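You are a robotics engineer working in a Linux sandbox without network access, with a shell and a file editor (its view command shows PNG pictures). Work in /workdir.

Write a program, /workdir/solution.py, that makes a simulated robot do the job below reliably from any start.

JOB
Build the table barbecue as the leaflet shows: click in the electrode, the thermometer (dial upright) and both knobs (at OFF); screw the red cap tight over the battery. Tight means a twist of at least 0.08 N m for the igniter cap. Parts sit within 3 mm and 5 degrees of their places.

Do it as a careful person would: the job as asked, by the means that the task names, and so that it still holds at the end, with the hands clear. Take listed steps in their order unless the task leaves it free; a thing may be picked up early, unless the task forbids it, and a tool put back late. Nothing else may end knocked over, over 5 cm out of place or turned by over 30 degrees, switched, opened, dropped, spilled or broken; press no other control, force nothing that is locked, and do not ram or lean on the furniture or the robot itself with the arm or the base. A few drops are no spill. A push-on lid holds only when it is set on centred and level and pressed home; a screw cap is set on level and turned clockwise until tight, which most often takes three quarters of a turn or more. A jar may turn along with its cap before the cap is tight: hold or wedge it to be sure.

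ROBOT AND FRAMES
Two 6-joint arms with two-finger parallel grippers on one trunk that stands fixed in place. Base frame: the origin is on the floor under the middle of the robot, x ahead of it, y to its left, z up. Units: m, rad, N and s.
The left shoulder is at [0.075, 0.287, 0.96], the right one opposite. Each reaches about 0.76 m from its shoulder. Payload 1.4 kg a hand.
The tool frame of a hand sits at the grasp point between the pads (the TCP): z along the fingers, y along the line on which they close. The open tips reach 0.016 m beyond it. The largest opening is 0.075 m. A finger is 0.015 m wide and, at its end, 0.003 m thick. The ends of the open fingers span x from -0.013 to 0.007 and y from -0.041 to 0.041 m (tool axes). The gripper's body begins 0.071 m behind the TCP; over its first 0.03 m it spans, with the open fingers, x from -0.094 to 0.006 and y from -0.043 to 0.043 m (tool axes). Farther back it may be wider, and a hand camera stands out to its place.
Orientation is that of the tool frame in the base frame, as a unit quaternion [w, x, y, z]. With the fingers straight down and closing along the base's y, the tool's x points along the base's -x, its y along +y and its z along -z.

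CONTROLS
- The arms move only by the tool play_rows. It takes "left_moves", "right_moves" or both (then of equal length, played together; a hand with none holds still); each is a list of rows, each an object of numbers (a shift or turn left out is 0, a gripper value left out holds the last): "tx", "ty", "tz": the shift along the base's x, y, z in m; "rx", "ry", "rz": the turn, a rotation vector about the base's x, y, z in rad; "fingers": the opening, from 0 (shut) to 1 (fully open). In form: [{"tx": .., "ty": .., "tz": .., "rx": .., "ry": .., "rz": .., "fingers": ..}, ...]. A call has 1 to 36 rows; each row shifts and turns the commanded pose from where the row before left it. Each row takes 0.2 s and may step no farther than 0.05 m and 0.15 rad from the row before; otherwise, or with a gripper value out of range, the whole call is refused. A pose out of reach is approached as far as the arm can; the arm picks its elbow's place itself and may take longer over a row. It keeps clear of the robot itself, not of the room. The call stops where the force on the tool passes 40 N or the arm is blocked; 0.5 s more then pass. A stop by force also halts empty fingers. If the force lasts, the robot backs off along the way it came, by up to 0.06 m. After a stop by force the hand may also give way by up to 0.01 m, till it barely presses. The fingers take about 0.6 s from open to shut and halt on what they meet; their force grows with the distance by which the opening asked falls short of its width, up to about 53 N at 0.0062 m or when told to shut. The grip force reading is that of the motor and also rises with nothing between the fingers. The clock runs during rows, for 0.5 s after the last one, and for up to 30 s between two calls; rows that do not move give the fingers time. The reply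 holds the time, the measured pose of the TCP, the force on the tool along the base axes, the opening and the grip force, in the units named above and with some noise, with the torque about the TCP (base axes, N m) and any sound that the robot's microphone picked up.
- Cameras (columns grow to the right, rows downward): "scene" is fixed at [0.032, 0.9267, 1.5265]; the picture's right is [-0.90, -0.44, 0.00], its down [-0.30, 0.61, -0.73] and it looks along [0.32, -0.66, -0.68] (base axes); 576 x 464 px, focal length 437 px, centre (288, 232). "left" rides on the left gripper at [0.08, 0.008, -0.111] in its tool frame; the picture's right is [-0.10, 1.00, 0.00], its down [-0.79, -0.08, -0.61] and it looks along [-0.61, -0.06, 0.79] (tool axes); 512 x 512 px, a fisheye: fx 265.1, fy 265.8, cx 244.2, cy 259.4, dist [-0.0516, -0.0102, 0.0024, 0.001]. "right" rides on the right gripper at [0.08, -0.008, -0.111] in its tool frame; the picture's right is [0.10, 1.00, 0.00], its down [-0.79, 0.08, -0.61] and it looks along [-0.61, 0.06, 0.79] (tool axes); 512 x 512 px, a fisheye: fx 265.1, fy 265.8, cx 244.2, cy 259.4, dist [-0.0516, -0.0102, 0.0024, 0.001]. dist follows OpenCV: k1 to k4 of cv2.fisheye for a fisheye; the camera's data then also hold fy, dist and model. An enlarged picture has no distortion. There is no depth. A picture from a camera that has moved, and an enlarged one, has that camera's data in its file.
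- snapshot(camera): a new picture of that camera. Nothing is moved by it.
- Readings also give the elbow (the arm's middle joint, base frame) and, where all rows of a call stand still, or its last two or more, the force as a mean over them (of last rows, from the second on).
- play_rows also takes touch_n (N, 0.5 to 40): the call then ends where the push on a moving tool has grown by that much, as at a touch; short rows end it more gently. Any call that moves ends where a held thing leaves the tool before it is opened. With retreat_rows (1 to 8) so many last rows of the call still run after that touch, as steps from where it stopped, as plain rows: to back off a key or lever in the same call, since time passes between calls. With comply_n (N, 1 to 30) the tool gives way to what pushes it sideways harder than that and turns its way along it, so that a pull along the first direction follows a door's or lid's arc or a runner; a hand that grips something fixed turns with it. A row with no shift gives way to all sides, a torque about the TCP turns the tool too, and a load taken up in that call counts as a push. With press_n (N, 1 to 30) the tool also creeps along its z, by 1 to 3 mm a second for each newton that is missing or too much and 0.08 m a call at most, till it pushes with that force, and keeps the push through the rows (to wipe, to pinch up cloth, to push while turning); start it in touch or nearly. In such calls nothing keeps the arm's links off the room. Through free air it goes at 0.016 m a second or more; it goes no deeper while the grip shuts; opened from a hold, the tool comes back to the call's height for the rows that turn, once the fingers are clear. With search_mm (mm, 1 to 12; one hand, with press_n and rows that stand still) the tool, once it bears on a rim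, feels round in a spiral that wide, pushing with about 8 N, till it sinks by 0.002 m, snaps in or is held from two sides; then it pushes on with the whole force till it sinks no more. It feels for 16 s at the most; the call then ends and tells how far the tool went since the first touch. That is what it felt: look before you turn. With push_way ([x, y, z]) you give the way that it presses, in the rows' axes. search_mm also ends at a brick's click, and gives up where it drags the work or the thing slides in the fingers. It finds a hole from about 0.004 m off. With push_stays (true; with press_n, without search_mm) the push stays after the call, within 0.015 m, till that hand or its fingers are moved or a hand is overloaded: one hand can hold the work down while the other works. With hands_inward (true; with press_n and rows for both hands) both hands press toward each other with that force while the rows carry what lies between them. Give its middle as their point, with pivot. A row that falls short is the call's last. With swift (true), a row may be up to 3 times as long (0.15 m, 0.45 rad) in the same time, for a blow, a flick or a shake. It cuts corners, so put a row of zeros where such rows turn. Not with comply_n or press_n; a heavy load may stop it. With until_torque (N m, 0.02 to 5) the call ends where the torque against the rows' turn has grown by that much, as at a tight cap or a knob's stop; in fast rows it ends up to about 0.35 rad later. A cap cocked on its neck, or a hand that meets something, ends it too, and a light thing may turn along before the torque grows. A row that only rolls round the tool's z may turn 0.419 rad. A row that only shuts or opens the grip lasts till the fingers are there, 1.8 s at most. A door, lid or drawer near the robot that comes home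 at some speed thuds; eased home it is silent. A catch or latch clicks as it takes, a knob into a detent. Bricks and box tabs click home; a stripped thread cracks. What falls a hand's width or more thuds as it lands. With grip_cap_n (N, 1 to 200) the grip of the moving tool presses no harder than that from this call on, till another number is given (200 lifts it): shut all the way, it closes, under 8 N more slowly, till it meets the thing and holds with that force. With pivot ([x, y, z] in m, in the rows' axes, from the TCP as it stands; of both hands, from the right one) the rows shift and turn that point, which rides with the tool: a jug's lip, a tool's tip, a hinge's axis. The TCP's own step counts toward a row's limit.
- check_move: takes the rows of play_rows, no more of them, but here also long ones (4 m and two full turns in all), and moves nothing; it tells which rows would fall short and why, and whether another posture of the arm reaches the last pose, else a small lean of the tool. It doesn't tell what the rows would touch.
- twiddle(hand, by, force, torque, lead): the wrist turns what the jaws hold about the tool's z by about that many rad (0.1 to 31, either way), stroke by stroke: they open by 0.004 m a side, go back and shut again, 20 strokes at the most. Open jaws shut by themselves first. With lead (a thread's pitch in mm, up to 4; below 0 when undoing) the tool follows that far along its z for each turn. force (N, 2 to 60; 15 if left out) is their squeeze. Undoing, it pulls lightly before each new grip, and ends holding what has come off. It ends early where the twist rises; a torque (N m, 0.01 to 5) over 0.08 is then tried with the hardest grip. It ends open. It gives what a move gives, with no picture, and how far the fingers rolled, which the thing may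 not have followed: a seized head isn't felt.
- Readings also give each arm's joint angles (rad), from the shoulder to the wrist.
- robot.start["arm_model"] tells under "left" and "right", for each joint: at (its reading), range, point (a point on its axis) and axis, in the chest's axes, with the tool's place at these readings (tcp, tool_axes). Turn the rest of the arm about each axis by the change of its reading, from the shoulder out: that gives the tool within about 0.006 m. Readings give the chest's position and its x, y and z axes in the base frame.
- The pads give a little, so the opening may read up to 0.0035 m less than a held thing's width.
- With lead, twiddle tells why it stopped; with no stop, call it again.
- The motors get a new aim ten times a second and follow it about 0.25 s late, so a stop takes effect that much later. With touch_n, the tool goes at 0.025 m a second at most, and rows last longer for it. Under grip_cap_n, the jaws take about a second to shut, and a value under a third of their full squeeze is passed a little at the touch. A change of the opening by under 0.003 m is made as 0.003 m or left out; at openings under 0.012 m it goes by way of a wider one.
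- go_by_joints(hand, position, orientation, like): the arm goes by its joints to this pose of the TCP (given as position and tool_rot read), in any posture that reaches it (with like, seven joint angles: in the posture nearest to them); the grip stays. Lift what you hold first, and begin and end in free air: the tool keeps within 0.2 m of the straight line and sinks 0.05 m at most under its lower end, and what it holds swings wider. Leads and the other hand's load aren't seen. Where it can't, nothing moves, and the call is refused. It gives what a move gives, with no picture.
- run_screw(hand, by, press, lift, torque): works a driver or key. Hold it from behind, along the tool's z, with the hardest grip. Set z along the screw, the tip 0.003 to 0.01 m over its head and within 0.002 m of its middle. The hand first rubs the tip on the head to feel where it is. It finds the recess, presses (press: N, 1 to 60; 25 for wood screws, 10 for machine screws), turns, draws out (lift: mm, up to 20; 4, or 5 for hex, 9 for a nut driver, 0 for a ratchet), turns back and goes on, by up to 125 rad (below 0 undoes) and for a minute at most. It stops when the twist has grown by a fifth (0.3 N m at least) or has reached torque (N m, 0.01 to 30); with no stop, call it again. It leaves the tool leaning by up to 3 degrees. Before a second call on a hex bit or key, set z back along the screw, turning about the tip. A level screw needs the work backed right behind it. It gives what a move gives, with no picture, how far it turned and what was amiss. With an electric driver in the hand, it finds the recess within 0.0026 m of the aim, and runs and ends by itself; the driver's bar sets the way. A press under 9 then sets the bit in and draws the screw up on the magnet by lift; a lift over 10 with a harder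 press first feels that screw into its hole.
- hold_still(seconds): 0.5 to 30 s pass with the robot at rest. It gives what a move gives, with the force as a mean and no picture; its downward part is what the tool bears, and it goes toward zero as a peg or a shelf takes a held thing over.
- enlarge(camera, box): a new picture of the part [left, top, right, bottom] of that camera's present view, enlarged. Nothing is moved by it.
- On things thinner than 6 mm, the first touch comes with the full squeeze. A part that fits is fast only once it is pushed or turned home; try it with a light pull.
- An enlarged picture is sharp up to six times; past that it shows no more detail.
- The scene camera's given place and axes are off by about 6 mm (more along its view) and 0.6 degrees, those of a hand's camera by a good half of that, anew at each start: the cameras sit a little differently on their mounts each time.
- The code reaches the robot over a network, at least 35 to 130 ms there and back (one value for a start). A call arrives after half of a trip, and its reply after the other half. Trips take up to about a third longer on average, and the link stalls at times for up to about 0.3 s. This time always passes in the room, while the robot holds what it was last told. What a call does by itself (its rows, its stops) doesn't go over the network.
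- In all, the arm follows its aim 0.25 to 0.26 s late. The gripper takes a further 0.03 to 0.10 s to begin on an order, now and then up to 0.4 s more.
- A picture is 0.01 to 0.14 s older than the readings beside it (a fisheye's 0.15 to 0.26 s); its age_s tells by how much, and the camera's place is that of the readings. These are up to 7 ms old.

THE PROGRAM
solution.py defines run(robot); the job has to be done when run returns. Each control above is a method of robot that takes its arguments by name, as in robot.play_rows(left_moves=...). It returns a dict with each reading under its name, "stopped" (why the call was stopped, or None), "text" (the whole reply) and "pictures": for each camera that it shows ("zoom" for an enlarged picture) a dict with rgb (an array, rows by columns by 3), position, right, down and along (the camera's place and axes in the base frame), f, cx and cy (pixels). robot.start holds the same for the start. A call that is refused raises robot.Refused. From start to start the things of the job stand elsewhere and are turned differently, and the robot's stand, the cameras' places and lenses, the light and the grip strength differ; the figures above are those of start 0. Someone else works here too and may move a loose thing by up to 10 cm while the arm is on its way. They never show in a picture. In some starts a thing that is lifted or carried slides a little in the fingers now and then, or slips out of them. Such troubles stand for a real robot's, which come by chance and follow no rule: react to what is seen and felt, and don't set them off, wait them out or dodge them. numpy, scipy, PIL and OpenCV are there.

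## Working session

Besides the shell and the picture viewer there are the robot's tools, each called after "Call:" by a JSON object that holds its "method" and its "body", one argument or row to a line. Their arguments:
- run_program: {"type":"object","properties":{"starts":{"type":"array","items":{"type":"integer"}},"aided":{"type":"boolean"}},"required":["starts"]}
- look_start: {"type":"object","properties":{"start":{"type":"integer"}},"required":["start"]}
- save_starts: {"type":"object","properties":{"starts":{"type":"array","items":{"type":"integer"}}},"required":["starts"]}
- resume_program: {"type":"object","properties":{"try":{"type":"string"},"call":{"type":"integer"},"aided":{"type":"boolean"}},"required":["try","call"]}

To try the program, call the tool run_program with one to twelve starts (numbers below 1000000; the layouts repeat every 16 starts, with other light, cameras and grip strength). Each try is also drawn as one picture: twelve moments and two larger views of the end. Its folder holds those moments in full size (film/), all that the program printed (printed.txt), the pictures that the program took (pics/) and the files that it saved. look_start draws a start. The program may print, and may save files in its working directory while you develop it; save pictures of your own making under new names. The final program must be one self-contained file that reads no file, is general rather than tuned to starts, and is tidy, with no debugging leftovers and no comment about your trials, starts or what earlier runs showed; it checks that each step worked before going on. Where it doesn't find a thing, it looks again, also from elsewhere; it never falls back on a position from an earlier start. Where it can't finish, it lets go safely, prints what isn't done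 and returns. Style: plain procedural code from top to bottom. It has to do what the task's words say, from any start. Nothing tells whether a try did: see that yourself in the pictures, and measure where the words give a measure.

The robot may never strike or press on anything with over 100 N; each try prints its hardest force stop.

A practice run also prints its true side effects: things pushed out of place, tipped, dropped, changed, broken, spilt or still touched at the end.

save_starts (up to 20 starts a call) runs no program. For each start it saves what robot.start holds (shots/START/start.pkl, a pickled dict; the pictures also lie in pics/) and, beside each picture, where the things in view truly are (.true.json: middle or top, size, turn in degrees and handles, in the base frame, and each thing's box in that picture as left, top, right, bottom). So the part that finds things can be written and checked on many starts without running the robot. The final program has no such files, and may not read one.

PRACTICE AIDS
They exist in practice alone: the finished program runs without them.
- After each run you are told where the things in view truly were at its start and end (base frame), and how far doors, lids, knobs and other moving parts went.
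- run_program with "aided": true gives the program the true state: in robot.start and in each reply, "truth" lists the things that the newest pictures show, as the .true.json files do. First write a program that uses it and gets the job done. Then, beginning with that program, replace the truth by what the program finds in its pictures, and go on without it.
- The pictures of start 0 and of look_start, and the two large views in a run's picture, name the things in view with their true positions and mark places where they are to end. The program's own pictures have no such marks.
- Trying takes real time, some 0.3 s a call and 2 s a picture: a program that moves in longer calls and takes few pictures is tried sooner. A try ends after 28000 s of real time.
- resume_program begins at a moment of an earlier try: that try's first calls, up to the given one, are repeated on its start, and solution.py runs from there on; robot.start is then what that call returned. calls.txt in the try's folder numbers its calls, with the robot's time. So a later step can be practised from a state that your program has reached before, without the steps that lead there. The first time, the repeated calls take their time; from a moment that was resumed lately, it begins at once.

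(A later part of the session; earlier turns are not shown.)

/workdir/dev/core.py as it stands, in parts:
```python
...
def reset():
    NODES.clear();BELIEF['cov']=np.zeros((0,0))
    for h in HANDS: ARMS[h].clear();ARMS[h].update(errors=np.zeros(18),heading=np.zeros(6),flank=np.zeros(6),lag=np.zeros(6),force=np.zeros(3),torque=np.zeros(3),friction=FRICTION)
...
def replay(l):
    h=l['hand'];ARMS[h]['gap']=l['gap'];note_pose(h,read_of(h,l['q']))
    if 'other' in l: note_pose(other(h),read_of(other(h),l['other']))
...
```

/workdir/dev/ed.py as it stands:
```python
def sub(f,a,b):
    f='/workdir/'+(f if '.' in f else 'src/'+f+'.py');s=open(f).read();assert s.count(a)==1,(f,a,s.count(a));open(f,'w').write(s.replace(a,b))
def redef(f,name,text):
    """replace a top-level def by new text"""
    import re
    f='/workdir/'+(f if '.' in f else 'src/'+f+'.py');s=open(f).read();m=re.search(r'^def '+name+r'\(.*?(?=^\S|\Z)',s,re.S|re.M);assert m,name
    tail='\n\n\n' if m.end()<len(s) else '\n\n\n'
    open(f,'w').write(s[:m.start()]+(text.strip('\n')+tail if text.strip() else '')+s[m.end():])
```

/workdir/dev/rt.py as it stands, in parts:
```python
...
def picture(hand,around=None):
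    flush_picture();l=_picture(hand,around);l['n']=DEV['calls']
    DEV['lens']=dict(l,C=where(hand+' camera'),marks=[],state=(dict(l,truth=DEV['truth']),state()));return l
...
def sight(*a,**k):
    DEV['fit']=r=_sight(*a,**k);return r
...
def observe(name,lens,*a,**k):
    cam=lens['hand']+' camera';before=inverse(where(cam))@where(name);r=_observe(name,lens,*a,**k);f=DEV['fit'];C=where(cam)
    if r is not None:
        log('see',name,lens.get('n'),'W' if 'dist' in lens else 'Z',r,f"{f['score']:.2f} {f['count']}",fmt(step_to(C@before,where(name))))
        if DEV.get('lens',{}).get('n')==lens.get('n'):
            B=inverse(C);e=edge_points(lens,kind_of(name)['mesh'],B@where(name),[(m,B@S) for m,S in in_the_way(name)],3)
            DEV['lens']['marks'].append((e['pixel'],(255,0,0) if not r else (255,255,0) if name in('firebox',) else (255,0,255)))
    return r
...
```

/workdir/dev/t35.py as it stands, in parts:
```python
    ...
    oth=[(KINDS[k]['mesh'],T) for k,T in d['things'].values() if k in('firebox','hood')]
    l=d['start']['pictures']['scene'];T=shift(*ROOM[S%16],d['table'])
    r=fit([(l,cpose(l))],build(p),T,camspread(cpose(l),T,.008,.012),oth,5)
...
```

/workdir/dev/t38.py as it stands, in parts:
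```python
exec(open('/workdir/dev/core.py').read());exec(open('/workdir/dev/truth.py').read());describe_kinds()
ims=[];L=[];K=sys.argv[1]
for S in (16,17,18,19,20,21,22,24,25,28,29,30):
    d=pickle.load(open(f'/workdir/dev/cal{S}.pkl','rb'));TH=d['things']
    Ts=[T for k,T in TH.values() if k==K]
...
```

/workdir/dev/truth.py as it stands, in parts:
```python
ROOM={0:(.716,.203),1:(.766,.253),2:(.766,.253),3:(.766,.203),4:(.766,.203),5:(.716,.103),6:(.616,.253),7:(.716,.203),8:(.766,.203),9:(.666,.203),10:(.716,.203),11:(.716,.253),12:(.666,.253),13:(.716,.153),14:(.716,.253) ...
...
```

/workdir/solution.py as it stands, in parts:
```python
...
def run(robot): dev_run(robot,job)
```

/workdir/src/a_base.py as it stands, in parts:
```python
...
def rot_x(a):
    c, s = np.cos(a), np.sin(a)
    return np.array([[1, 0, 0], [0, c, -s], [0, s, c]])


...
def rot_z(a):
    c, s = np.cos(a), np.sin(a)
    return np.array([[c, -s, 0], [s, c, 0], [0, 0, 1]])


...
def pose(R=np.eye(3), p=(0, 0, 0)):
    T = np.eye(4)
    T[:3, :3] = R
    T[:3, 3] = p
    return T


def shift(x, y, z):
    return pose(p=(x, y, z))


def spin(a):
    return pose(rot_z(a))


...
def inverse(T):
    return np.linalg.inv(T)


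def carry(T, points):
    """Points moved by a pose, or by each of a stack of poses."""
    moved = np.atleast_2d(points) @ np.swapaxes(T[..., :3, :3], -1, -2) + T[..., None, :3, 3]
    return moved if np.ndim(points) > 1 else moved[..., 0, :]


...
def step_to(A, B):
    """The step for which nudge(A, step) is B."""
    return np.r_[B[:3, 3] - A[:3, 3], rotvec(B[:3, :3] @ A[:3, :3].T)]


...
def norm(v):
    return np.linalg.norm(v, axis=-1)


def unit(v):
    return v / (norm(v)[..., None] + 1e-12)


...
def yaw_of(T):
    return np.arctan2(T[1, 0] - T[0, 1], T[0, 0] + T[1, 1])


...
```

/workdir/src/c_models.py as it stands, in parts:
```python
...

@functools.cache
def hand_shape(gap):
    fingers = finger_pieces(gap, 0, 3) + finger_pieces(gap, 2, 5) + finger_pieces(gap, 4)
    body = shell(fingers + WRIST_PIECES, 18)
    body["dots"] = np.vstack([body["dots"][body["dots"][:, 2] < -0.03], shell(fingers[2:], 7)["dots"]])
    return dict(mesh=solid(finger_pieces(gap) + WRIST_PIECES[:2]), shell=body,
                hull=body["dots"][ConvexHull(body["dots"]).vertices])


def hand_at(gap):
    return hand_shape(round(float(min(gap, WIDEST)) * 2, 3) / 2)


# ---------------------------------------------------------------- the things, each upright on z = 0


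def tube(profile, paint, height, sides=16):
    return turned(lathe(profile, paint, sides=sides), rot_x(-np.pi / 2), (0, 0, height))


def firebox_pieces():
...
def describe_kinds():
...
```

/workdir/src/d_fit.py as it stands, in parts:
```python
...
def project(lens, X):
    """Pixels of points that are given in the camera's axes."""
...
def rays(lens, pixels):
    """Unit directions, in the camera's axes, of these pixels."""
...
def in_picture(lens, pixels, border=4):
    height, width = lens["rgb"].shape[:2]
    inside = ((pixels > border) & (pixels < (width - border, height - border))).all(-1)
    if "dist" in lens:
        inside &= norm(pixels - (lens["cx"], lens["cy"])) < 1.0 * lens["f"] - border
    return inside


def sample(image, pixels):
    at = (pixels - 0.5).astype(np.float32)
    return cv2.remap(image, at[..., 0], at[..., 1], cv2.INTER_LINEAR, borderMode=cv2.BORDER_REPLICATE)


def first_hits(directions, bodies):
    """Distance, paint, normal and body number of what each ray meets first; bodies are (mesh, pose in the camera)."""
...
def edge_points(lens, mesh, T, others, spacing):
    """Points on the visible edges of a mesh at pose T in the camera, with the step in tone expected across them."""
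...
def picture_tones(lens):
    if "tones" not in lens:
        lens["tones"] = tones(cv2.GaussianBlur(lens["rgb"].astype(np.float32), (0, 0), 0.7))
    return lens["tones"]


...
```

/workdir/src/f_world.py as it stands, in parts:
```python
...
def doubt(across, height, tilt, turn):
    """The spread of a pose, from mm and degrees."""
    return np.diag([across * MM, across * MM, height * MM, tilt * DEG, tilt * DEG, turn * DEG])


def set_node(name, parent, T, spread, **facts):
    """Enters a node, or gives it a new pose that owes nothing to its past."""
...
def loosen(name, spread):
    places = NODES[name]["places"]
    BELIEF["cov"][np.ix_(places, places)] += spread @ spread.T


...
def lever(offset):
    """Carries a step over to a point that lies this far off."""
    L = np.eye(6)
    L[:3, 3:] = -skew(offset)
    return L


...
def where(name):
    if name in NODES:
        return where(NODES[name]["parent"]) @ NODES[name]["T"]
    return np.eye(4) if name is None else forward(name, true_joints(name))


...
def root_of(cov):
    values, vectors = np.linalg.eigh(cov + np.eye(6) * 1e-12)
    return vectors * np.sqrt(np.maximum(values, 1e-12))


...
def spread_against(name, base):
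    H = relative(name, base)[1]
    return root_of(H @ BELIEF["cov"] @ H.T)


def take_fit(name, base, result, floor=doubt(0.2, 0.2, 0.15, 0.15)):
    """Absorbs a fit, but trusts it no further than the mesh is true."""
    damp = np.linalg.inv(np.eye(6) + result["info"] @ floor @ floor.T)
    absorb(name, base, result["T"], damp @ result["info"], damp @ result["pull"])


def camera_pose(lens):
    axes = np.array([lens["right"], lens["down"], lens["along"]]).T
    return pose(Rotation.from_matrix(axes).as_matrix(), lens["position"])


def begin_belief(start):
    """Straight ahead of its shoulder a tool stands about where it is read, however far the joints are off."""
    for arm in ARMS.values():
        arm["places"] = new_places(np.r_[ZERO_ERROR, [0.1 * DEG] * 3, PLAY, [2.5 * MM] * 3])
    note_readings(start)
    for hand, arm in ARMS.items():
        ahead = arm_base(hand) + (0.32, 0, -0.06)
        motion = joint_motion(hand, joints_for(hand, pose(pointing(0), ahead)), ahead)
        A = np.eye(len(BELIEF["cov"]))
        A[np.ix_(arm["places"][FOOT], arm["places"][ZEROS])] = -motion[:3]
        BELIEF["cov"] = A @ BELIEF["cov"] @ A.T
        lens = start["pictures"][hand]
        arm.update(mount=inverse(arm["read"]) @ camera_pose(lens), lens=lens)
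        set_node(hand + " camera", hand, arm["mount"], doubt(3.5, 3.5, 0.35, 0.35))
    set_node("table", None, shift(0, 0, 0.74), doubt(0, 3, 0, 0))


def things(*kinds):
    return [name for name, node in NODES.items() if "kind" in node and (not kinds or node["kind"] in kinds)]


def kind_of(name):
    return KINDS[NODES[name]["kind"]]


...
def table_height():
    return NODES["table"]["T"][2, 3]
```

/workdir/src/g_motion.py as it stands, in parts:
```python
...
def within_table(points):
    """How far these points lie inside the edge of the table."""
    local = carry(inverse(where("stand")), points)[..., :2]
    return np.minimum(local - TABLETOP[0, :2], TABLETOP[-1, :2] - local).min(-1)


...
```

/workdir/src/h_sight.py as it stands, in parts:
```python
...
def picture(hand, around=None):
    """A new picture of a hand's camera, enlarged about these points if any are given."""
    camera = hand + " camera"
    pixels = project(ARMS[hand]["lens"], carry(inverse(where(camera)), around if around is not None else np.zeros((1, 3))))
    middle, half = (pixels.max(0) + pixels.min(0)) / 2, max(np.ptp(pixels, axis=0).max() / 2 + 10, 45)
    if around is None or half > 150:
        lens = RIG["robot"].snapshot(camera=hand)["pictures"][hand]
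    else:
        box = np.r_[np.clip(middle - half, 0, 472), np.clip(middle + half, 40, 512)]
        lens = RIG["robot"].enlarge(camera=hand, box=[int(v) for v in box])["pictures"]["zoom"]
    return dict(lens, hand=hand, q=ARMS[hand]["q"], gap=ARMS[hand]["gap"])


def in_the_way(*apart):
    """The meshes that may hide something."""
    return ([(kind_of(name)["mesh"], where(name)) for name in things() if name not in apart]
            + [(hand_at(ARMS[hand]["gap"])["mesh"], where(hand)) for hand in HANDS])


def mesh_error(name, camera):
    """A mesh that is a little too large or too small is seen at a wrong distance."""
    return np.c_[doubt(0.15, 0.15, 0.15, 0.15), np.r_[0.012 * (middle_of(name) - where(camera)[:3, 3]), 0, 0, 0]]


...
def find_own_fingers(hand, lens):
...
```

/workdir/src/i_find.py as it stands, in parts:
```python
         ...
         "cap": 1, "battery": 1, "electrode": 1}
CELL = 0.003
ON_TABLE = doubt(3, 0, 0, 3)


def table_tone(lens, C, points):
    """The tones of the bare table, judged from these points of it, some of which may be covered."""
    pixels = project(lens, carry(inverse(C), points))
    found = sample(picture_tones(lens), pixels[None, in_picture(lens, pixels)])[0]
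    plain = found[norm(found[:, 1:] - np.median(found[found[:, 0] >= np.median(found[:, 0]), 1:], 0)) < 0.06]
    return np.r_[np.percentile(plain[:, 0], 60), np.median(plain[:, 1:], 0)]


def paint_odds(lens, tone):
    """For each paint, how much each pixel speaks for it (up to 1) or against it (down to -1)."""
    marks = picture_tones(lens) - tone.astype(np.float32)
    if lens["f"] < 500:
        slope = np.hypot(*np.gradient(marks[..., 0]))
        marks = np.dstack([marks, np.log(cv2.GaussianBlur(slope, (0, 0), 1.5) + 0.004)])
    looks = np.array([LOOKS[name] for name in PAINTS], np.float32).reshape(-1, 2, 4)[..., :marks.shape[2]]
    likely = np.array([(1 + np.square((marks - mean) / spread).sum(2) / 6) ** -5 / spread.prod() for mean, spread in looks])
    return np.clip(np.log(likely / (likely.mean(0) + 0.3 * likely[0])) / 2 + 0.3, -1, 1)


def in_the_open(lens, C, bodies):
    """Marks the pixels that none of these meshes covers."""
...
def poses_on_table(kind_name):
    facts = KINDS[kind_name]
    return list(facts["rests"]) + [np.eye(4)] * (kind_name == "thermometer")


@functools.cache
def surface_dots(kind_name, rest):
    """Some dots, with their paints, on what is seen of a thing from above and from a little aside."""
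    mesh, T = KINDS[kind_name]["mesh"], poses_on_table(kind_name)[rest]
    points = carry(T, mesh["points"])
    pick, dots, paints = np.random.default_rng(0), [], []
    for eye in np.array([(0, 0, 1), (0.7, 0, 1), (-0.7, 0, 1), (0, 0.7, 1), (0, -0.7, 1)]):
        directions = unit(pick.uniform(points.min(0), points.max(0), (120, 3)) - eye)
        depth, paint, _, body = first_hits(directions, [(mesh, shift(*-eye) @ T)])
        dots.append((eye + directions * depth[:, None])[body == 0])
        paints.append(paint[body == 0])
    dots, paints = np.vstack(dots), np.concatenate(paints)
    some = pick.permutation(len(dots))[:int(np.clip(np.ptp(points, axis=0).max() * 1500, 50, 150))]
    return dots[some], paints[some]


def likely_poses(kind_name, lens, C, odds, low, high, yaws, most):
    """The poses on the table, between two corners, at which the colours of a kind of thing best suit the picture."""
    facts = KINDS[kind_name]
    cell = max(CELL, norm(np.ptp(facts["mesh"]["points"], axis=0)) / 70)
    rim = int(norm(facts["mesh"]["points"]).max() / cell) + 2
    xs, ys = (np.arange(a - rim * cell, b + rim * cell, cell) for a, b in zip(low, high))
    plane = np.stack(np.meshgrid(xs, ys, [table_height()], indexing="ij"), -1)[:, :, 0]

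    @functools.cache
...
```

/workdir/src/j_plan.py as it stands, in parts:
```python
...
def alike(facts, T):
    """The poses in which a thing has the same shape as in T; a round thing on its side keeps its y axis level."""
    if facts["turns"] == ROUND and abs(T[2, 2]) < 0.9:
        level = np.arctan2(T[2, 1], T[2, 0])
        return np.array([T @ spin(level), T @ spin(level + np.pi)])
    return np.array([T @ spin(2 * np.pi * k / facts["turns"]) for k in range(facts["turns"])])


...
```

View /workdir/v/a.png

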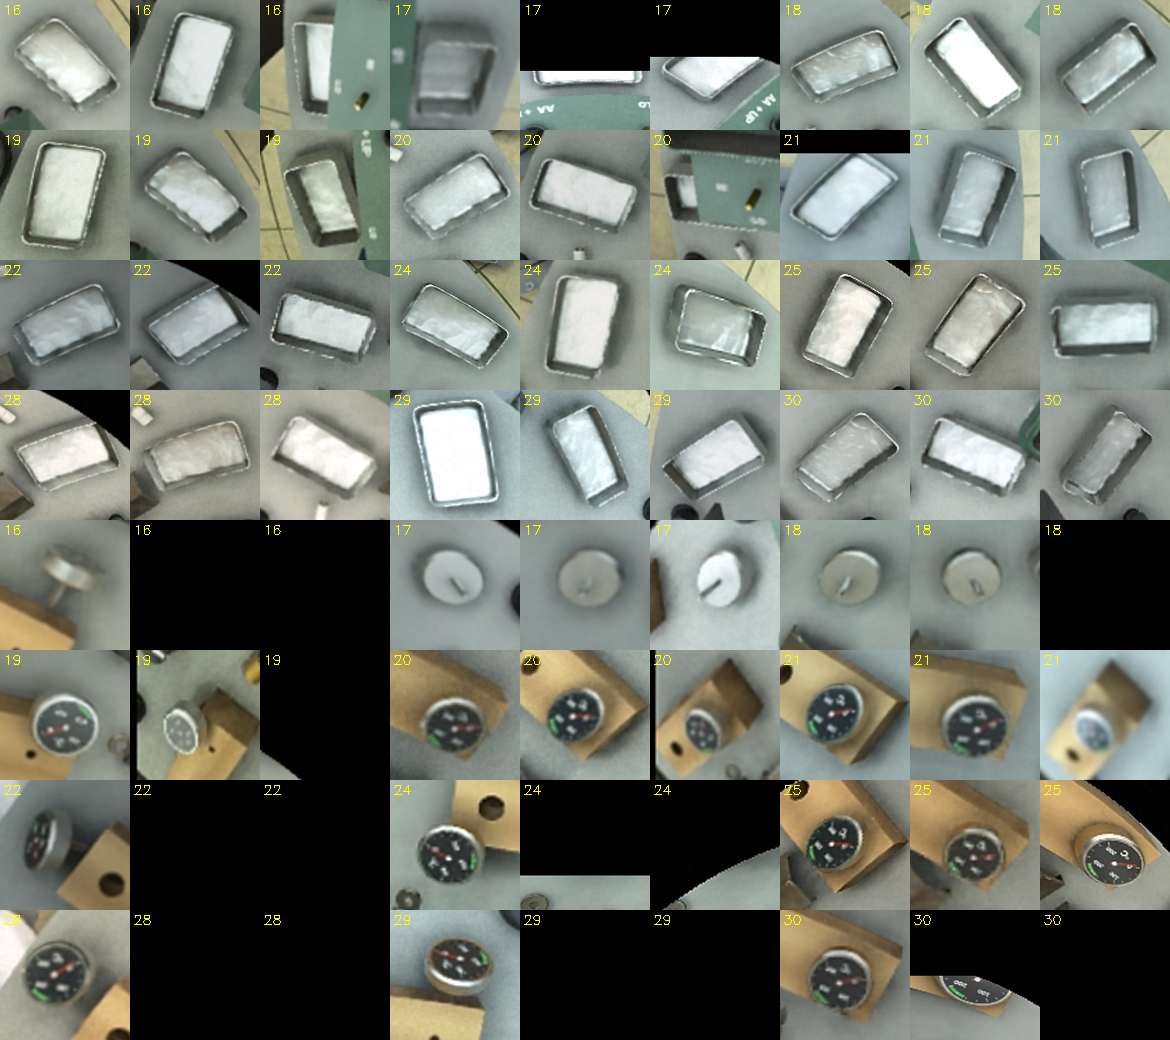

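```bash
cd /workdir && python - <<'E'
exec(open('/workdir/dev/ed.py').read())
sub('k_handle','ON_TABLE = doubt(3, 0, 0, 3)\n','')
redef('i_find','paint_odds','''
def paint_odds(lens):
    """For each paint, how much each pixel speaks for it (up to 1) or against it (down to -1)."""
    if "odds" not in lens:
        marks = picture_tones(lens) - NODES[lens["hand"] + " camera"]["tone"].astype(np.float32)
        if "box" not in lens:
            slope = np.hypot(*np.gradient(marks[..., 0]))
            marks = np.dstack([marks, np.log(cv2.GaussianBlur(slope, (0, 0), 1.5) + 0.004)])
        looks = np.array([LOOKS[name] for name in PAINTS], np.float32).reshape(-1, 2, 4)[..., :marks.shape[2]]
        likely = np.array([(1 + np.square((marks - mean) / spread).sum(2) / 6) ** -5 / spread.prod() for mean, spread in looks])
        lens["odds"] = np.clip(np.log(likely / (likely.mean(0) + 0.3 * likely[0])) / 2 + 0.3, -1, 1)
        lens["odds"][PAINT_NUMBER["steel"]] *= 0.4
    return lens["odds"]
''')
redef('i_find','table_tone','''
def note_table_tone(lens, points):
    """Judges the tones of the bare table from these points of it, some of which may be covered."""
    camera = lens["hand"] + " camera"
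    pixels = project(lens, carry(inverse(where(camera)), points))
    pixels = pixels[in_picture(lens, pixels)]
    if len(pixels) > 200:
        found = sample(picture_tones(lens), pixels[None])[0]
        apart = norm(found[::len(found) // 200, None, 1:] - found[:, 1:]) + (found[:, 0] < np.percentile(found[:, 0], 40))
        plain = found[apart[(apart < 0.03).sum(1).argmax()] < 0.04]
        NODES[camera]["tone"] = np.r_[np.percentile(plain[:, 0], 40), np.median(plain[:, 1:], 0)]
''')
redef('i_find','surface_dots','''
@functools.cache
def surface_dots(kind_name, rest):
    """Dots with their paints on what shows of a thing from above and aside; dots with their directions on its edges."""
    mesh, T = KINDS[kind_name]["mesh"], poses_on_table(kind_name)[rest]
    points = carry(T, mesh["points"])
    pick, dots, paints = np.random.default_rng(0), [], []
    for eye in np.array([(0, 0, 1), (0.7, 0, 1), (-0.7, 0, 1), (0, 0.7, 1), (0, -0.7, 1)]):
        directions = unit(pick.uniform(points.min(0), points.max(0), (120, 3)) - eye)
        depth, paint, _, body = first_hits(directions, [(mesh, shift(*-eye) @ T)])
        dots.append((eye + directions * depth[:, None])[body == 0])
        paints.append(paint[body == 0])
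    dots, paints = np.vstack(dots), np.concatenate(paints)
    count = int(np.clip(np.ptp(points, axis=0).max() * 1000, 40, 120))
    some = pick.permutation(len(dots))[:count]
    above = pose(rot_x(np.pi), (0.01, 0.01, 1))
    edges = edge_points(dict(f=2000, cx=1000, cy=1000, rgb=np.empty((2000, 2000, 0))), mesh, inverse(above) @ T, [], 2)
    few = slice(0, None, 1 + len(edges["P"]) // count)
    return dots[some], paints[some], carry(above, edges["P"][few]), -np.arctan2(*edges["across"][few].T[::-1])
''')
redef('i_find','likely_poses','''
def likely_poses(kind_name, lens, area, yaws, most):
    """The poses on the table, within the span of these points, at which a kind of thing best suits the picture."""
    facts, C = KINDS[kind_name], where(lens["hand"] + " camera")
    cell = max(CELL, norm(np.ptp(facts["mesh"]["points"], axis=0)) / 70)
    rim = int(norm(facts["mesh"]["points"][:, :2]).max() / cell + 0.02 / cell)
    xs, ys = (np.arange(area[:, k].min() - rim * cell, area[:, k].max() + rim * cell, cell) for k in (0, 1))
    plane = np.stack(np.meshgrid(xs, ys, [table_height()], indexing="ij"), -1)[:, :, 0]
    bare = in_the_open(lens, C, in_the_way(*["stand"] * (kind_name in ("firebox", "hood"))))
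    down, right = np.gradient(picture_tones(lens), axis=(0, 1))
    slopes = cv2.GaussianBlur(np.dstack([(right * right).sum(2), (right * down).sum(2), (down * down).sum(2)]), (0, 0), 1.3)

    @functools.cache
    def level_view(level):
        """Where a level of the space over the table is in the picture, whether it shows, and how its edges run."""
        pixels = project(lens, carry(inverse(C), plane + 2 * cell * level * UP))
        shows = sample(bare.astype(np.float32), pixels) * (within_table(plane) > -0.01 if things("stand") else 1)
        x, y = np.gradient(pixels / (cell * lens["f"] / norm(plane - C[:3, 3]))[..., None] * 0 + pixels, axis=(0, 1))
        x, y = unit(x), unit(y)
        M = sample(slopes, pixels)[..., [[0, 1], [1, 2]]]
        xx, xy, yy = (np.einsum("...i,...ij,...j", a, M, b) for a, b in ((x, x), (x, y), (y, y)))
        return pixels, shows.astype(np.float32), (shows * (xx - yy + 2j * xy) / (xx + yy + 0.0004)).astype(np.complex64)

    @functools.cache
    def layer(level, paint):
        return sample(paint_odds(lens)[paint], level_view(level)[0]) * level_view(level)[1]

    def mean_over(dots, yaw, values):
        cells = np.rint(dots @ rot_z(yaw).T / (cell, cell, 2 * cell)).astype(int) + (rim, rim, 0)
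        return sum(values(n, k, np.s_[i:i + len(xs) - 2 * rim, j:j + len(ys) - 2 * rim])
                   for n, (i, j, k) in enumerate(cells.tolist())) / len(dots)

    poses, maps = [], []
    for rest, T in enumerate(poses_on_table(kind_name)):
        dots, paints, edges, across = surface_dots(kind_name, rest)
        if abs(T[2, 2]) > 0.9 and kind_name != "stand":
            turns = yaws[:len(yaws) // facts["turns"]] if kind_name != "knob" else yaws[:1]
        else:
            turns = yaws
        for yaw in turns:
            twice = np.exp(-2j * (across + yaw)).astype(np.complex64)
            colour = mean_over(dots, yaw, lambda n, k, part: layer(k, paints[n])[part])
            lines = mean_over(edges, yaw, lambda n, k, part: level_view(k)[2][part] * twice[n]).real
            shown = mean_over(dots[::4], yaw, lambda n, k, part: level_view(k)[1][part])
            poses.append(spin(yaw) @ T)
            maps.append((colour + lines) / (1 + np.maximum(shown, 0.5) * 3) * 2)
    maps, plane, found = np.array(maps), plane[rim:-rim, rim:-rim], []
    for _ in range(most):
        best = np.unravel_index(maps.argmax(), maps.shape)
        found.append((maps[best], shift(*plane[best[1:]]) @ poses[best[0]]))
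        similar = [norm(step_to(poses[best[0]], T)[3:]) < 0.6 for T in poses]
        maps[similar] -= 2 * (norm(plane - plane[best[1:]]) < max(0.012, rim * cell / 4))
    return found


def colour_match(name, lens, T):
    """How well the colours of a thing at this pose suit the picture, and the share of it that shows."""
    back, mesh = inverse(where(lens["hand"] + " camera")), kind_of(name)["mesh"]
    outline = project(lens, carry(back @ T, mesh["points"]))
    pixels = np.stack(np.meshgrid(*np.linspace(outline.min(0), outline.max(0), 50).T), -1).reshape(-1, 2)
    depth, paint, _, body = first_hits(rays(lens, pixels), [(mesh, back @ T)])
    pixels, depth, paint = pixels[body == 0], depth[body == 0], paint[body == 0]
    shows = in_picture(lens, pixels)
    shows &= first_hits(rays(lens, pixels), [(m, back @ S) for m, S in in_the_way(name)])[0] > depth - 2 * MM
    if shows.sum() < 20:
        return -1.0, 0.0
    column, row = pixels[shows].astype(int).T
    weights = np.bincount(paint[shows])[paint[shows]] ** -0.6
    return np.average(paint_odds(lens)[paint[shows], row, column], weights=weights), shows.mean()


def find_mark(name, lens):
    """Turns a round thing, in the belief, to where its marks are seen."""
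    angles = np.arange(0, 360, 8) * DEG
    matches = [colour_match(name, lens, where(name) @ spin(a))[0] for a in angles]
    node = NODES[name]
    node["T"] = node["T"] @ spin(angles[np.argmax(matches)])
    loosen(name, np.r_[0, 0, 0, 5 * DEG * node["T"][:3, 2]][:, None])


def weigh_pose(name, kind_name, T, lens):
    """Enters a thing on the table on trial and fits it to the picture; the merit tells how much it looks like it."""
    camera = lens["hand"] + " camera"
    leaning = 3.0 if kind_name == "thermometer" else 0.05
    set_node(name, "table", inverse(where("table")) @ T, doubt(40, leaning / 4, leaning, 30), kind=kind_name,
             wander=ON_TABLE if kind_name not in ("firebox", "stand") else doubt(1.5, 0, 0, 0.7))
    slant = np.diag([0, 0, 1, 1, 1, 0]) @ lever(T[:3, 3] - where("table")[:3, 3]) @ spread_against("table", camera)
    size = norm(np.ptp(kind_of(name)["mesh"]["points"], axis=0))
    spread = np.c_[slant, doubt(2 + 12 * size, leaning / 4, leaning, 4), mesh_error(name, camera)]
    result = sight(name, lens, root_of(spread @ spread.T), 12 if norm(slant[3]) > DEG else 3, 0.62)
    colour, shown = colour_match(name, lens, result["T"])
    return dict(result, colour=colour, shown=shown, start=T, merit=(result["score"] + 0.4 * colour) * (shown > 0.55))


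def forget(name):
    NODES[name].pop("kind", None)
    NODES[name]["parent"] = "table"


def find_in(lens, kind_name, area, yaws=np.arange(0, 360, 10) * DEG):
    """Enters the things of one kind that are missing and show in this picture."""
    hand, camera = lens["hand"], lens["hand"] + " camera"
    count = STOCK.get(kind_name, 1)
    for name in [kind_name] if count == 1 else [f"{kind_name} {k + 1}" for k in range(count)]:
        if name in things():
            continue
        guesses = [T for score, T in likely_poses(kind_name, lens, area, yaws, 5) if score > 0.15]
        results = sorted((weigh_pose(name, kind_name, T, lens) for T in guesses), key=lambda r: -r["merit"])
        REPORT(name, lens, results)
        if not results:
            return
        if results[0]["merit"] < 0.55:
            return forget(name)
        take_fit(name, camera, weigh_pose(name, kind_name, results[0]["start"], lens), mesh_error(name, camera))


def table_points():
    grid = np.stack(np.meshgrid(*np.linspace(TABLETOP[0, :2], TABLETOP[-1, :2], 80).T, [0]), -1).reshape(-1, 3)
    return carry(where("stand"), grid)


def find_stand(lens):
    """The leaflet's stand marks the table's place, and with it the wall's and the cupboard's."""
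    set_node("scene camera", None, camera_pose(lens), doubt(7, 7, 0.6, 0.6))
    ahead = np.stack(np.meshgrid(np.linspace(0.25, 1, 75), np.linspace(-0.3, 0.7, 50), [table_height()]), -1).reshape(-1, 3)
    note_table_tone(lens, ahead[ahead[:, 0] < 0.6])
    find_in(lens, "stand", ahead[ahead[:, 0] > 0.45], np.arange(-15, 16, 5) * DEG)


def scan(lens):
    """Checks a wide picture against what is known, and searches it for what is missing."""
    camera = lens["hand"] + " camera"
    for kind_name in list(STOCK) + ["stand"]:
        for name in things(kind_name):
            observe(name, lens, tries=16 if norm(spread_against(name, camera)[3]) > DEG else 3)
    for kind_name in STOCK:
        points = table_points()
        points = points[unit(points - where(camera)[:3, 3])[:, 2] < -0.55]
        points = points[in_picture(lens, project(lens, carry(inverse(where(camera)), points)))]
        if kind_name == "firebox":
            note_table_tone(lens, points)
        if len(points) and (kind_name == "firebox" or things("firebox")):
            find_in(lens, kind_name, points)
''')
sub('i_find',"        x, y = np.gradient(pixels / (cell * lens[\"f\"] / norm(plane - C[:3, 3]))[..., None] * 0 + pixels, axis=(0, 1))\n        x, y = unit(x), unit(y)\n","        x, y = map(unit, np.gradient(pixels, axis=(0, 1)))\n")
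sub('h_sight','''["pictures"]["zoom"]\n''','''["pictures"]["zoom"] | {"box": box}\n''')
sub('f_world','doubt(0, 3, 0, 0))','doubt(0, 5, 0, 0))')
E
cat > dev/t39.py <<'E'
exec(open('/workdir/dev/core.py').read());exec(open('/workdir/dev/truth.py').read());describe_kinds()
np.set_printoptions(precision=2)
def mid(k,T): return carry(T,(KINDS[k]['shell']['low']+KINDS[k]['shell']['high'])/2)
def REPORT(name,lens,results):
    k=name.split()[0];off=inverse(where('firebox')) if k not in('firebox','stand') else None
    for r in results:
        T=r['T'] if off is None else TH['firebox'][1]@off@r['T']
        c=[(norm(mid(k,T)-mid(k,A)),A) for kk,A in TH.values() if kk==k]
        e,A=min(c,key=lambda c:c[0]) if c else (np.nan,T)
        turn=min(norm(step_to(T,B)[3:]) for B in alike(KINDS[k],A)) if k!='knob' else 0
        ALL.append((S,VI,k,r is results[0],e,turn,r['score'],r['colour'],r['shown'],r['merit'],r['count']))
    if results and results[0]['merit']>.55: a=ALL[-len(results)];OUT.append(f"{name}@{VI} {a[4]*1000:.0f}mm {a[5]/DEG:.0f}° {a[9]:.2f}"+('<<<' if a[4]>(.03 if k in('stand','firebox') else .008) or a[5]>.3 else ''))
ALL=[]
for S in map(int,sys.argv[1:]):
    t0=time.time();d=pickle.load(open(f'/workdir/dev/cal{S}.pkl','rb'));reset();begin_belief(d['start']);OUT=[];VI=-1
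    TH=d['things'];TH['stand']=('stand',shift(*ROOM[S%16],d['table'])@shift(.0124,.0064,0))
    for h in HANDS: find_own_fingers(h,dict(ARMS[h]['lens'],hand=h))
    find_stand(dict(d['start']['pictures']['scene'],hand='scene'))
    if not things('stand'): print(S,'no stand');continue
    for VI,v in enumerate(d['views']):
        l=v['lens'];replay(l);scan(l);find_own_fingers(l['hand'],l);v['C']=where(l['hand']+' camera');l.pop('odds',None);l.pop('tones',None)
    print(S,f'{time.time()-t0:.0f}s','; '.join(OUT),'MISSING',[k for k in STOCK if len(things(k))<STOCK[k]],flush=True)
    pickle.dump(dict(views=d['views'],things={n:(NODES[n]['kind'],where(n)) for n in things()}),open(f'/tmp/found{S}.pkl','wb'))
pickle.dump(ALL,open(f'/tmp/A{sys.argv[1]}.pkl','wb'))
E
time (python dev/t39.py 16 17 & python dev/t39.py 22 21; wait)
```

```text
22 no stand
21 no stand
16 31s stand@-1 39mm 2° 0.69<<<; firebox@0 14mm 2° 0.62; hood@0 9mm 2° 0.74<<<; grate 1@0 89mm 1° 0.61<<<; tent 1@0 29mm 6° 1.10<<<; tent 2@0 35mm 6° 1.06<<<; rack@0 nanmm 0° 0.95; burner 1@0 28mm 26° 0.64<<<; cup@0 6mm 3° 0.83; thermometer@0 206mm 37° 0.74<<<; knob 1@0 662mm 0° 0.85<<<; battery@0 86mm 90° 0.75<<<; electrode@0 733mm 77° 0.63<<<; tent 3@1 18mm 3° 0.93<<<; burner 2@1 34mm 0° 0.80<<<; grate 2@2 18mm 3° 1.01<<<; knob 2@4 22mm 0° 0.77<<<; cap@8 17mm 3° 1.14<<< MISSING []
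17 36s stand@-1 17mm 1° 1.00; firebox@0 2mm 1° 0.93; hood@0 10mm 0° 1.05<<<; tent 1@0 9mm 0° 1.08<<<; tent 2@0 18mm 0° 0.93<<<; burner 1@0 7mm 0° 0.88; thermometer@0 321mm 94° 0.72<<<; knob 1@0 2mm 0° 0.85; knob 2@0 461mm 0° 0.78<<<; electrode@0 96mm 116° 0.84<<<; burner 2@1 226mm 176° 0.71<<<; grate 1@2 3mm 0° 1.04; grate 2@2 7mm 0° 0.94; rack@3 nanmm 0° 0.57; cup@4 510mm 37° 0.64<<<; battery@4 2mm 3° 0.96; tent 3@5 5mm 0° 0.94; cap@8 6mm 2° 1.26 MISSING []
real	1m7.973s
user	1m9.086s
sys	0m0.644s
```

```bash
cd /workdir && cat > dev/t40.py <<'E'
exec(open('/workdir/dev/core.py').read());exec(open('/workdir/dev/truth.py').read());describe_kinds()
np.set_printoptions(precision=2)
def REPORT(name,lens,results):
    print(S,NODES['scene camera']['tone'],*[f"[{norm(r['start'][:2,3]-true)*1000:.0f}>{norm(r['T'][:2,3]-true)*1000:.0f} {r['score']:.2f} {r['colour']:.2f} {r['shown']:.1f}]" for r in results[:3]],end=' ')
starts=[(S,pickle.load(open(f'/workdir/shots/{S}/start.pkl','rb'))) for S in range(16)]+[(int(f[-6:-4]),pickle.load(open(f,'rb'))['start']) for f in sorted(glob.glob('/workdir/dev/cal*.pkl'))]
for S,st in starts:
    if sys.argv[1:] and str(S) not in sys.argv[1:]: continue
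    reset();begin_belief(st);true=np.array(ROOM[S%16])+(.0124,.0064)
    find_stand(dict(st['pictures']['scene'],hand='scene'));print(np.round((where('stand')[:2,3]-true)*1000) if things('stand') else None, round(yaw_of(where('stand'))/DEG,1) if things('stand') else '',round(table_height(),3))
E
time python dev/t40.py
```

```text
0 [ 5.22 -0.09 -0.04] [19>14 0.75 0.53 1.0] [70>53 0.39 0.41 1.0] [89>76 0.38 0.30 1.0] [-4. 17.] -0.7 0.74
1 [ 5.1  -0.14  0.02] [27>4 0.74 0.55 1.0] [59>49 0.40 0.40 1.0] [95>113 0.39 0.23 1.0] [-2.  8.] -1.1 0.739
2 [ 5.02 -0.06 -0.1 ] [49>13 0.79 0.63 1.0] [50>39 0.72 0.64 1.0] [154>180 0.28 0.28 1.0] [-3.  8.] -0.9 0.738
3 [ 5.11 -0.1  -0.1 ] [75>82 0.40 0.23 1.0] [35>44 0.35 0.08 1.0] [141>165 0.29 0.17 1.0] None  0.74
4 [ 5.02 -0.13 -0.01] [64>30 0.66 0.54 1.0] [36>22 0.40 0.44 1.0] [65>51 0.36 0.37 1.0] [ 21. -31.] -0.3 0.74
5 [ 4.98 -0.09 -0.13] [566>586 0.32 0.07 1.0] [628>617 0.31 0.06 1.0] [542>508 0.22 0.02 1.0] None  0.74
6 [ 4.92 -0.03 -0.13] [27>14 0.71 0.43 1.0] [58>33 0.32 0.23 1.0] [350>369 0.23 0.17 0.6] [-4.  9.] -1.1 0.739
7 [ 4.92 -0.06 -0.09] [51>29 0.74 0.66 1.0] [120>73 0.57 0.59 1.0] [29>20 0.40 0.54 1.0] [-20. -12.] -2.2 0.74
8 [ 5.04 -0.14  0.01] [35>68 0.54 0.42 1.0] [66>77 0.41 0.44 1.0] [107>115 0.39 0.28 1.0] [ 46. -60.] 1.1 0.739
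9 [ 4.93 -0.15  0.08] [108>70 0.36 0.32 1.0] [362>360 0.42 0.12 0.8] [379>355 0.38 0.16 0.7] None  0.74
10 [ 5.02 -0.14 -0.04] [1>24 0.75 0.54 1.0] [67>66 0.55 0.33 1.0] [108>106 0.49 0.30 1.0] [-10. -23.] 0.5 0.74
11 [ 4.86 -0.05 -0.1 ] [51>52 0.78 0.62 1.0] [118>108 0.50 0.42 1.0] [47>50 0.53 0.31 1.0] [-12. -39.] -1.2 0.737
12 [ 4.98 -0.21  0.16] [351>309 0.34 0.13 1.0] [244>271 0.34 0.12 1.0] [338>378 0.30 0.21 1.0] None  0.74
13 [ 5.19 -0.16  0.05] [8>32 0.65 0.53 1.0] [75>60 0.51 0.40 1.0] [68>52 0.35 0.14 1.0] [ 26. -14.] 0.1 0.737
14 [ 5.08 -0.11 -0.04] [27>11 0.74 0.52 1.0] [42>12 0.74 0.52 1.0] [64>61 0.41 0.44 1.0] [-3. 15.] -1.0 0.739
15 [ 5.13 -0.13  0.02] [125>114 0.45 0.28 1.0] [18>11 0.31 0.29 1.0] [67>64 0.34 0.06 1.0] [  7. 119.] -0.5 0.739
16 [ 5.04 -0.12 -0.05] [43>34 0.53 0.41 1.0] [48>51 0.42 0.41 1.0] [56>58 0.33 0.20 1.0] [ 17. -59.] 1.5 0.744
17 [ 5.05 -0.11  0.04] [12>15 0.76 0.60 1.0] [76>75 0.51 0.36 1.0] [269>253 0.36 0.12 1.0] [-11.  14.] -0.2 0.74
18 [ 4.94 -0.09 -0.08] [129>102 0.49 0.30 1.0] [384>424 0.37 0.05 1.0] [193>163 0.34 0.01 1.0] [ 24. 117.] -0.2 0.741
19 [ 5.03 -0.11 -0.14] [25>17 0.71 0.41 1.0] [128>114 0.36 0.06 1.0] [478>513 0.34 -0.01 1.0] [ 11. -32.] 0.6 0.739
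20 [ 5.01 -0.24  0.11] [51>28 0.72 0.52 1.0] [77>53 0.39 0.36 1.0] [34>27 0.38 0.39 1.0] [-18.  -4.] -1.6 0.738
21 [ 5.11 -0.21  0.13] [123>124 0.39 -0.02 1.0] [219>217 0.33 0.00 1.0] [307>297 0.19 0.03 1.0] None  0.74
22 [ 4.81 -0.11  0.  ] [242>293 0.45 0.20 0.4] [186>186 0.36 0.25 0.3] [303>290 0.44 0.20 0.4] None  0.74
24 [ 5.13 -0.1  -0.09] [19>13 0.73 0.55 1.0] [91>72 0.48 0.30 1.0] [311>243 0.37 0.06 1.0] [ 4. 32.] 0.1 0.739
25 [ 4.79 -0.12 -0.04] [38>17 0.74 0.51 1.0] [63>43 0.33 0.20 1.0] [79>88 0.26 0.24 1.0] [-7.  8.] -0.9 0.74
28 [ 5.07 -0.11 -0.08] [30>3 0.81 0.59 1.0] [56>33 0.63 0.55 1.0] [53>44 0.42 0.47 1.0] [-1.  9.] -0.7 0.739
29 [ 5.14 -0.18  0.06] [9>13 0.73 0.48 1.0] [52>25 0.40 0.44 1.0] [97>70 0.39 0.36 1.0] [-0. 11.] -0.8 0.739
30 [ 5.12 -0.02 -0.13] [58>43 0.35 0.05 1.0] [101>99 0.36 0.01 1.0] [135>175 0.34 -0.01 1.0] None  0.74
real	0m17.448s
user	0m16.819s
sys	0m0.559s
```

```bash
cd /workdir && python - <<'E'
exec(open('/workdir/dev/ed.py').read())
redef('i_find','surface_dots','''
@functools.cache
def surface_dots(kind_name, rest, eyes):
    """Dots with their paints on what shows of a thing from these places; dots with their directions on its edges."""
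    mesh, T = KINDS[kind_name]["mesh"], poses_on_table(kind_name)[rest]
    points = carry(T, mesh["points"])
    pick, dots, paints = np.random.default_rng(0), [], []
    for eye in np.array(eyes):
        directions = unit(pick.uniform(points.min(0), points.max(0), (600 // len(eyes), 3)) - eye)
        depth, paint, _, body = first_hits(directions, [(mesh, shift(*-eye) @ T)])
        dots.append((eye + directions * depth[:, None])[body == 0])
        paints.append(paint[body == 0])
    dots, paints = np.vstack(dots), np.concatenate(paints)
    count = int(np.clip(np.ptp(points, axis=0).max() * 1000, 40, 120))
    some = pick.permutation(len(dots))[:count]
    above = pose(rot_x(np.pi), eyes[0])
    edges = edge_points(dict(f=2000, cx=9000, cy=9000, rgb=np.empty((18000, 18000, 0))), mesh, inverse(above) @ T, [], 2)
    few = slice(0, None, 1 + len(edges["P"]) // count)
    return dots[some], paints[some], carry(above, edges["P"][few]), -np.arctan2(*edges["across"][few].T[::-1])
''')
sub('i_find','CELL = 0.003\n','CELL = 0.003\nOVERHEAD = ((0.01, 0.01, 1), (0.7, 0, 1), (-0.7, 0, 1), (0, 0.7, 1), (0, -0.7, 1))\n')
sub('i_find','surface_dots(kind_name, rest)\n','surface_dots(kind_name, rest, eyes)\n')
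sub('i_find','''    poses, maps = [], []
''','''    eyes = (tuple(C[:3, 3] - area.mean(0)),) if kind_name == "stand" else OVERHEAD
    poses, maps = [], []
''')
sub('i_find','(down * down).sum(2)]), (0, 0), 1.3)','(down * down).sum(2)]), (0, 0),\n                              0.5 * cell * lens["f"] / norm(C[:3, 3] - area.mean(0)))')
sub('i_find','''        if abs(T[2, 2]) > 0.9 and kind_name != "stand":
            turns = yaws[:len(yaws) // facts["turns"]] if kind_name != "knob" else yaws[:1]
        else:
            turns = yaws
        for yaw in turns:
''','''        repeats = (ROUND if kind_name == "knob" else facts["turns"]) if abs(T[2, 2]) > 0.9 else 1
        for yaw in yaws[:len(yaws) // repeats]:
''')
E
time python dev/t40.py | cut -c1-150
```

```text
0 [ 5.22 -0.09 -0.04] [26>14 0.75 0.53 1.0] [56>14 0.74 0.53 1.0] [97>92 0.52 0.26 1.0] [ 0. 19.] -0.6 0.74
1 [ 5.1  -0.14  0.02] [12>4 0.74 0.55 1.0] [60>55 0.52 0.30 1.0] [88>96 0.41 0.33 1.0] [-1.  9.] -1.1 0.739
2 [ 5.02 -0.06 -0.1 ] [26>13 0.79 0.63 1.0] [108>109 0.46 0.09 1.0] [109>133 0.37 0.31 1.0] [-5. 10.] -0.9 0.738
3 [ 5.11 -0.1  -0.1 ] [19>12 0.68 0.46 1.0] [102>97 0.41 0.25 1.0] [184>193 0.35 0.17 1.0] [ 15. -25.] 0.2 0.738
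4 [ 5.02 -0.13 -0.01] [27>26 0.73 0.54 1.0] [84>88 0.52 0.39 1.0] [50>45 0.48 0.48 1.0] [-11.  -5.] -1.7 0.741
5 [ 4.98 -0.09 -0.13] [11>10 0.57 0.28 1.0] [605>622 0.31 0.07 1.0] [569>552 0.22 0.03 1.0] [ -4. -26.] 1.4 0.739
6 [ 4.92 -0.03 -0.13] [9>14 0.72 0.43 1.0] [72>72 0.44 0.13 1.0] [204>219 0.39 0.14 1.0] [-6. 11.] -1.1 0.739
7 [ 4.92 -0.06 -0.09] [34>29 0.74 0.67 1.0] [77>110 0.52 0.30 1.0] [44>38 0.37 0.47 1.0] [-20. -10.] -2.1 0.74
8 [ 5.04 -0.14  0.01] [25>7 0.74 0.50 1.0] [113>88 0.55 0.37 1.0] [72>88 0.38 0.32 1.0] [ 7. 11.] -0.6 0.739
9 [ 4.93 -0.15  0.08] [19>15 0.73 0.50 1.0] [59>30 0.53 0.24 1.0] [48>45 0.37 0.39 1.0] [-13.  13.] -1.3 0.739
10 [ 5.02 -0.14 -0.04] [13>24 0.76 0.54 1.0] [72>63 0.56 0.34 1.0] [60>40 0.53 0.36 1.0] [-10. -24.] 0.5 0.74
11 [ 4.86 -0.05 -0.1 ] [46>52 0.78 0.62 1.0] [135>160 0.50 0.31 1.0] [101>114 0.45 0.11 1.0] [-13. -38.] -1.2 0.738
12 [ 4.98 -0.21  0.16] [9>11 0.74 0.63 1.0] [52>68 0.54 0.41 1.0] [77>72 0.40 0.14 1.0] [-10.  17.] -0.7 0.739
13 [ 5.19 -0.16  0.05] [24>12 0.71 0.52 1.0] [82>79 0.42 0.38 1.0] [52>56 0.47 0.25 1.0] [6. 5.] -0.9 0.739
14 [ 5.08 -0.11 -0.04] [8>11 0.74 0.52 1.0] [90>67 0.54 0.34 1.0] [68>65 0.40 0.44 1.0] [-3. 18.] -0.9 0.739
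15 [ 5.13 -0.13  0.02] [8>8 0.69 0.50 1.0] [116>115 0.46 0.28 1.0] [68>45 0.38 0.31 1.0] [  2. -14.] 1.0 0.74
16 [ 5.04 -0.12 -0.05] [30>16 0.76 0.51 1.0] [33>28 0.53 0.51 1.0] [107>108 0.51 0.06 1.0] [-12.  -4.] -1.3 0.739
17 [ 5.05 -0.11  0.04] [9>15 0.76 0.60 1.0] [358>346 0.43 0.17 0.9] [63>54 0.43 0.12 1.0] [-12.  14.] -0.2 0.74
18 [ 4.94 -0.09 -0.08] [25>24 0.74 0.47 1.0] [84>83 0.50 0.31 1.0] [72>87 0.50 0.25 1.0] [  5. -40.] 0.3 0.739
19 [ 5.03 -0.11 -0.14] [30>17 0.71 0.41 1.0] [104>104 0.47 0.01 1.0] [201>220 0.45 0.01 1.0] [  8. -38.] 0.5 0.739
20 [ 5.01 -0.24  0.11] [42>28 0.73 0.52 1.0] [24>28 0.72 0.51 1.0] [101>54 0.54 0.38 1.0] [-23.   1.] -1.6 0.739
21 [ 5.11 -0.21  0.13] [34>13 0.60 0.32 1.0] [197>165 0.42 0.05 1.0] [333>322 0.31 0.17 1.0] [  4. -29.] 0.8 0.738
22 [ 4.81 -0.11  0.  ] [33>28 0.42 0.29 0.8] [100>116 0.44 0.19 0.8] [192>187 0.40 0.08 0.8] None  0.74
24 [ 5.13 -0.1  -0.09] [11>13 0.73 0.55 1.0] [60>84 0.46 0.32 1.0] [76>83 0.46 0.29 1.0] [ 3. 34.] 0.2 0.739
25 [ 4.79 -0.12 -0.04] [35>17 0.74 0.52 1.0] [30>17 0.74 0.51 1.0] [53>27 0.40 0.43 1.0] [-8. 13.] -0.8 0.74
28 [ 5.07 -0.11 -0.08] [12>3 0.81 0.59 1.0] [56>2 0.81 0.59 1.0] [77>98 0.47 0.32 1.0] [1. 7.] -0.7 0.739
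29 [ 5.14 -0.18  0.06] [24>13 0.72 0.48 1.0] [59>44 0.42 0.43 1.0] [84>67 0.40 0.36 1.0] [-0. 14.] -0.7 0.739
30 [ 5.12 -0.02 -0.13] [48>6 0.70 0.38 1.0] [42>7 0.70 0.38 1.0] [129>134 0.45 0.19 1.0] [  7. -17.] 0.9 0.739
real	0m18.455s
user	0m17.675s
sys	0m0.729s
```

```bash
cd /workdir && python - <<'E'
exec(open('/workdir/dev/ed.py').read())
sub('i_find','if results[0]["merit"] < 0.55:','if results[0]["merit"] < (0.4 if kind_name == "stand" else 0.55):')
sub('i_find','np.arange(-15, 16, 5) * DEG)\n','np.arange(-15, 16, 5) * DEG)\n    loosen("stand", doubt(15, 0, 0, 0.5))\n')
E
cat > dev/t41.py <<'E'
exec(open('/workdir/dev/core.py').read());exec(open('/workdir/dev/truth.py').read());describe_kinds()
np.set_printoptions(precision=2)
def REPORT(name,lens,results):
    if name!='firebox': return
    C=where('left camera');true=C@inverse(v['C'])@d['things']['firebox'][1]
    e=lambda T:f"{norm(step_to(T,true)[:3])/MM:.0f}/{norm(step_to(T,true)[3:])/DEG:.0f}"
    print(S,*[f"[{e(r['start'])}>{e(r['T'])} {r['score']:.2f} {r['colour']:.2f} {r['shown']:.1f}]" for r in results[:4]],end=' ')
for S in map(int,sys.argv[1:]):
    t0=time.time();d=pickle.load(open(f'/workdir/dev/cal{S}.pkl','rb'));reset();begin_belief(d['start'])
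    for h in HANDS: find_own_fingers(h,dict(ARMS[h]['lens'],hand=h))
    find_stand(dict(d['start']['pictures']['scene'],hand='scene'))
    v=d['views'][0];l=v['lens'];replay(l);STOCK={'firebox':1};scan(l);print(f'{time.time()-t0:.0f}s',NODES['left camera']['tone'],flush=True)
E
python dev/t41.py 16 17 18 19 20 21 > /tmp/o1 & python dev/t41.py 22 24 25 28 29 30 >/tmp/o2; wait; cat /tmp/o1 /tmp/o2
```

```text
16 [6/6>2/0 0.62 0.68 1.0] [7/175>2/180 0.54 0.35 0.9] [55/5>52/1 0.36 0.30 1.0] [71/175>63/180 0.32 -0.19 0.8] 3s [ 4.98 -0.1  -0.1 ]
17 [5/1>1/0 0.64 0.74 1.0] [5/179>1/180 0.54 0.43 0.9] [55/1>50/1 0.42 0.35 1.0] [56/9>74/1 0.40 -0.21 0.9] 3s [ 5.29 -0.12  0.04]
18 2s [ 4.85 -0.18  0.08]
19 [10/1>2/0 0.69 0.74 1.0] [10/179>2/180 0.60 0.48 1.0] [56/1>58/0 0.46 0.38 0.9] [128/91>136/90 0.29 -0.02 0.8] 3s [ 5.04 -0.1  -0.2 ]
20 2s [ 4.78 -0.14  0.07]
21 [6/3>2/0 0.61 0.72 1.0] [6/177>1/180 0.50 0.49 0.9] [57/3>48/1 0.37 0.37 1.0] [57/3>63/1 0.37 0.32 1.0] 3s [ 5.33 -0.23  0.15]
22 [8/3>2/0 0.58 0.74 1.0] [8/177>3/180 0.54 0.43 0.9] [61/97>59/90 0.36 0.38 0.8] [58/3>51/1 0.37 0.33 1.0] 3s [ 4.99 -0.1  -0.03]
24 1s [ 4.77 -0.13  0.01]
25 [12/3>2/1 0.56 0.72 0.9] [9/177>7/180 0.44 0.40 0.9] [62/3>60/2 0.33 0.32 0.9] [42/97>39/90 0.27 0.23 0.8] 3s [ 5.04 -0.16  0.01]
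28 1s [ 5.08 -0.02 -0.04]
29 [3/2>2/0 0.65 0.75 1.0] [3/179>2/180 0.54 0.38 1.0] [52/2>50/1 0.40 0.43 0.9] [106/89>113/91 0.29 0.20 0.8] 3s [ 5.09 -0.12  0.02]
30 [11/5>2/1 0.60 0.64 1.0] [68/6>64/1 0.39 0.24 0.9] [17/176>10/180 0.42 0.10 1.0] [58/6>52/2 0.34 0.22 0.9] 3s [ 5.2  -0.08 -0.  ]
```

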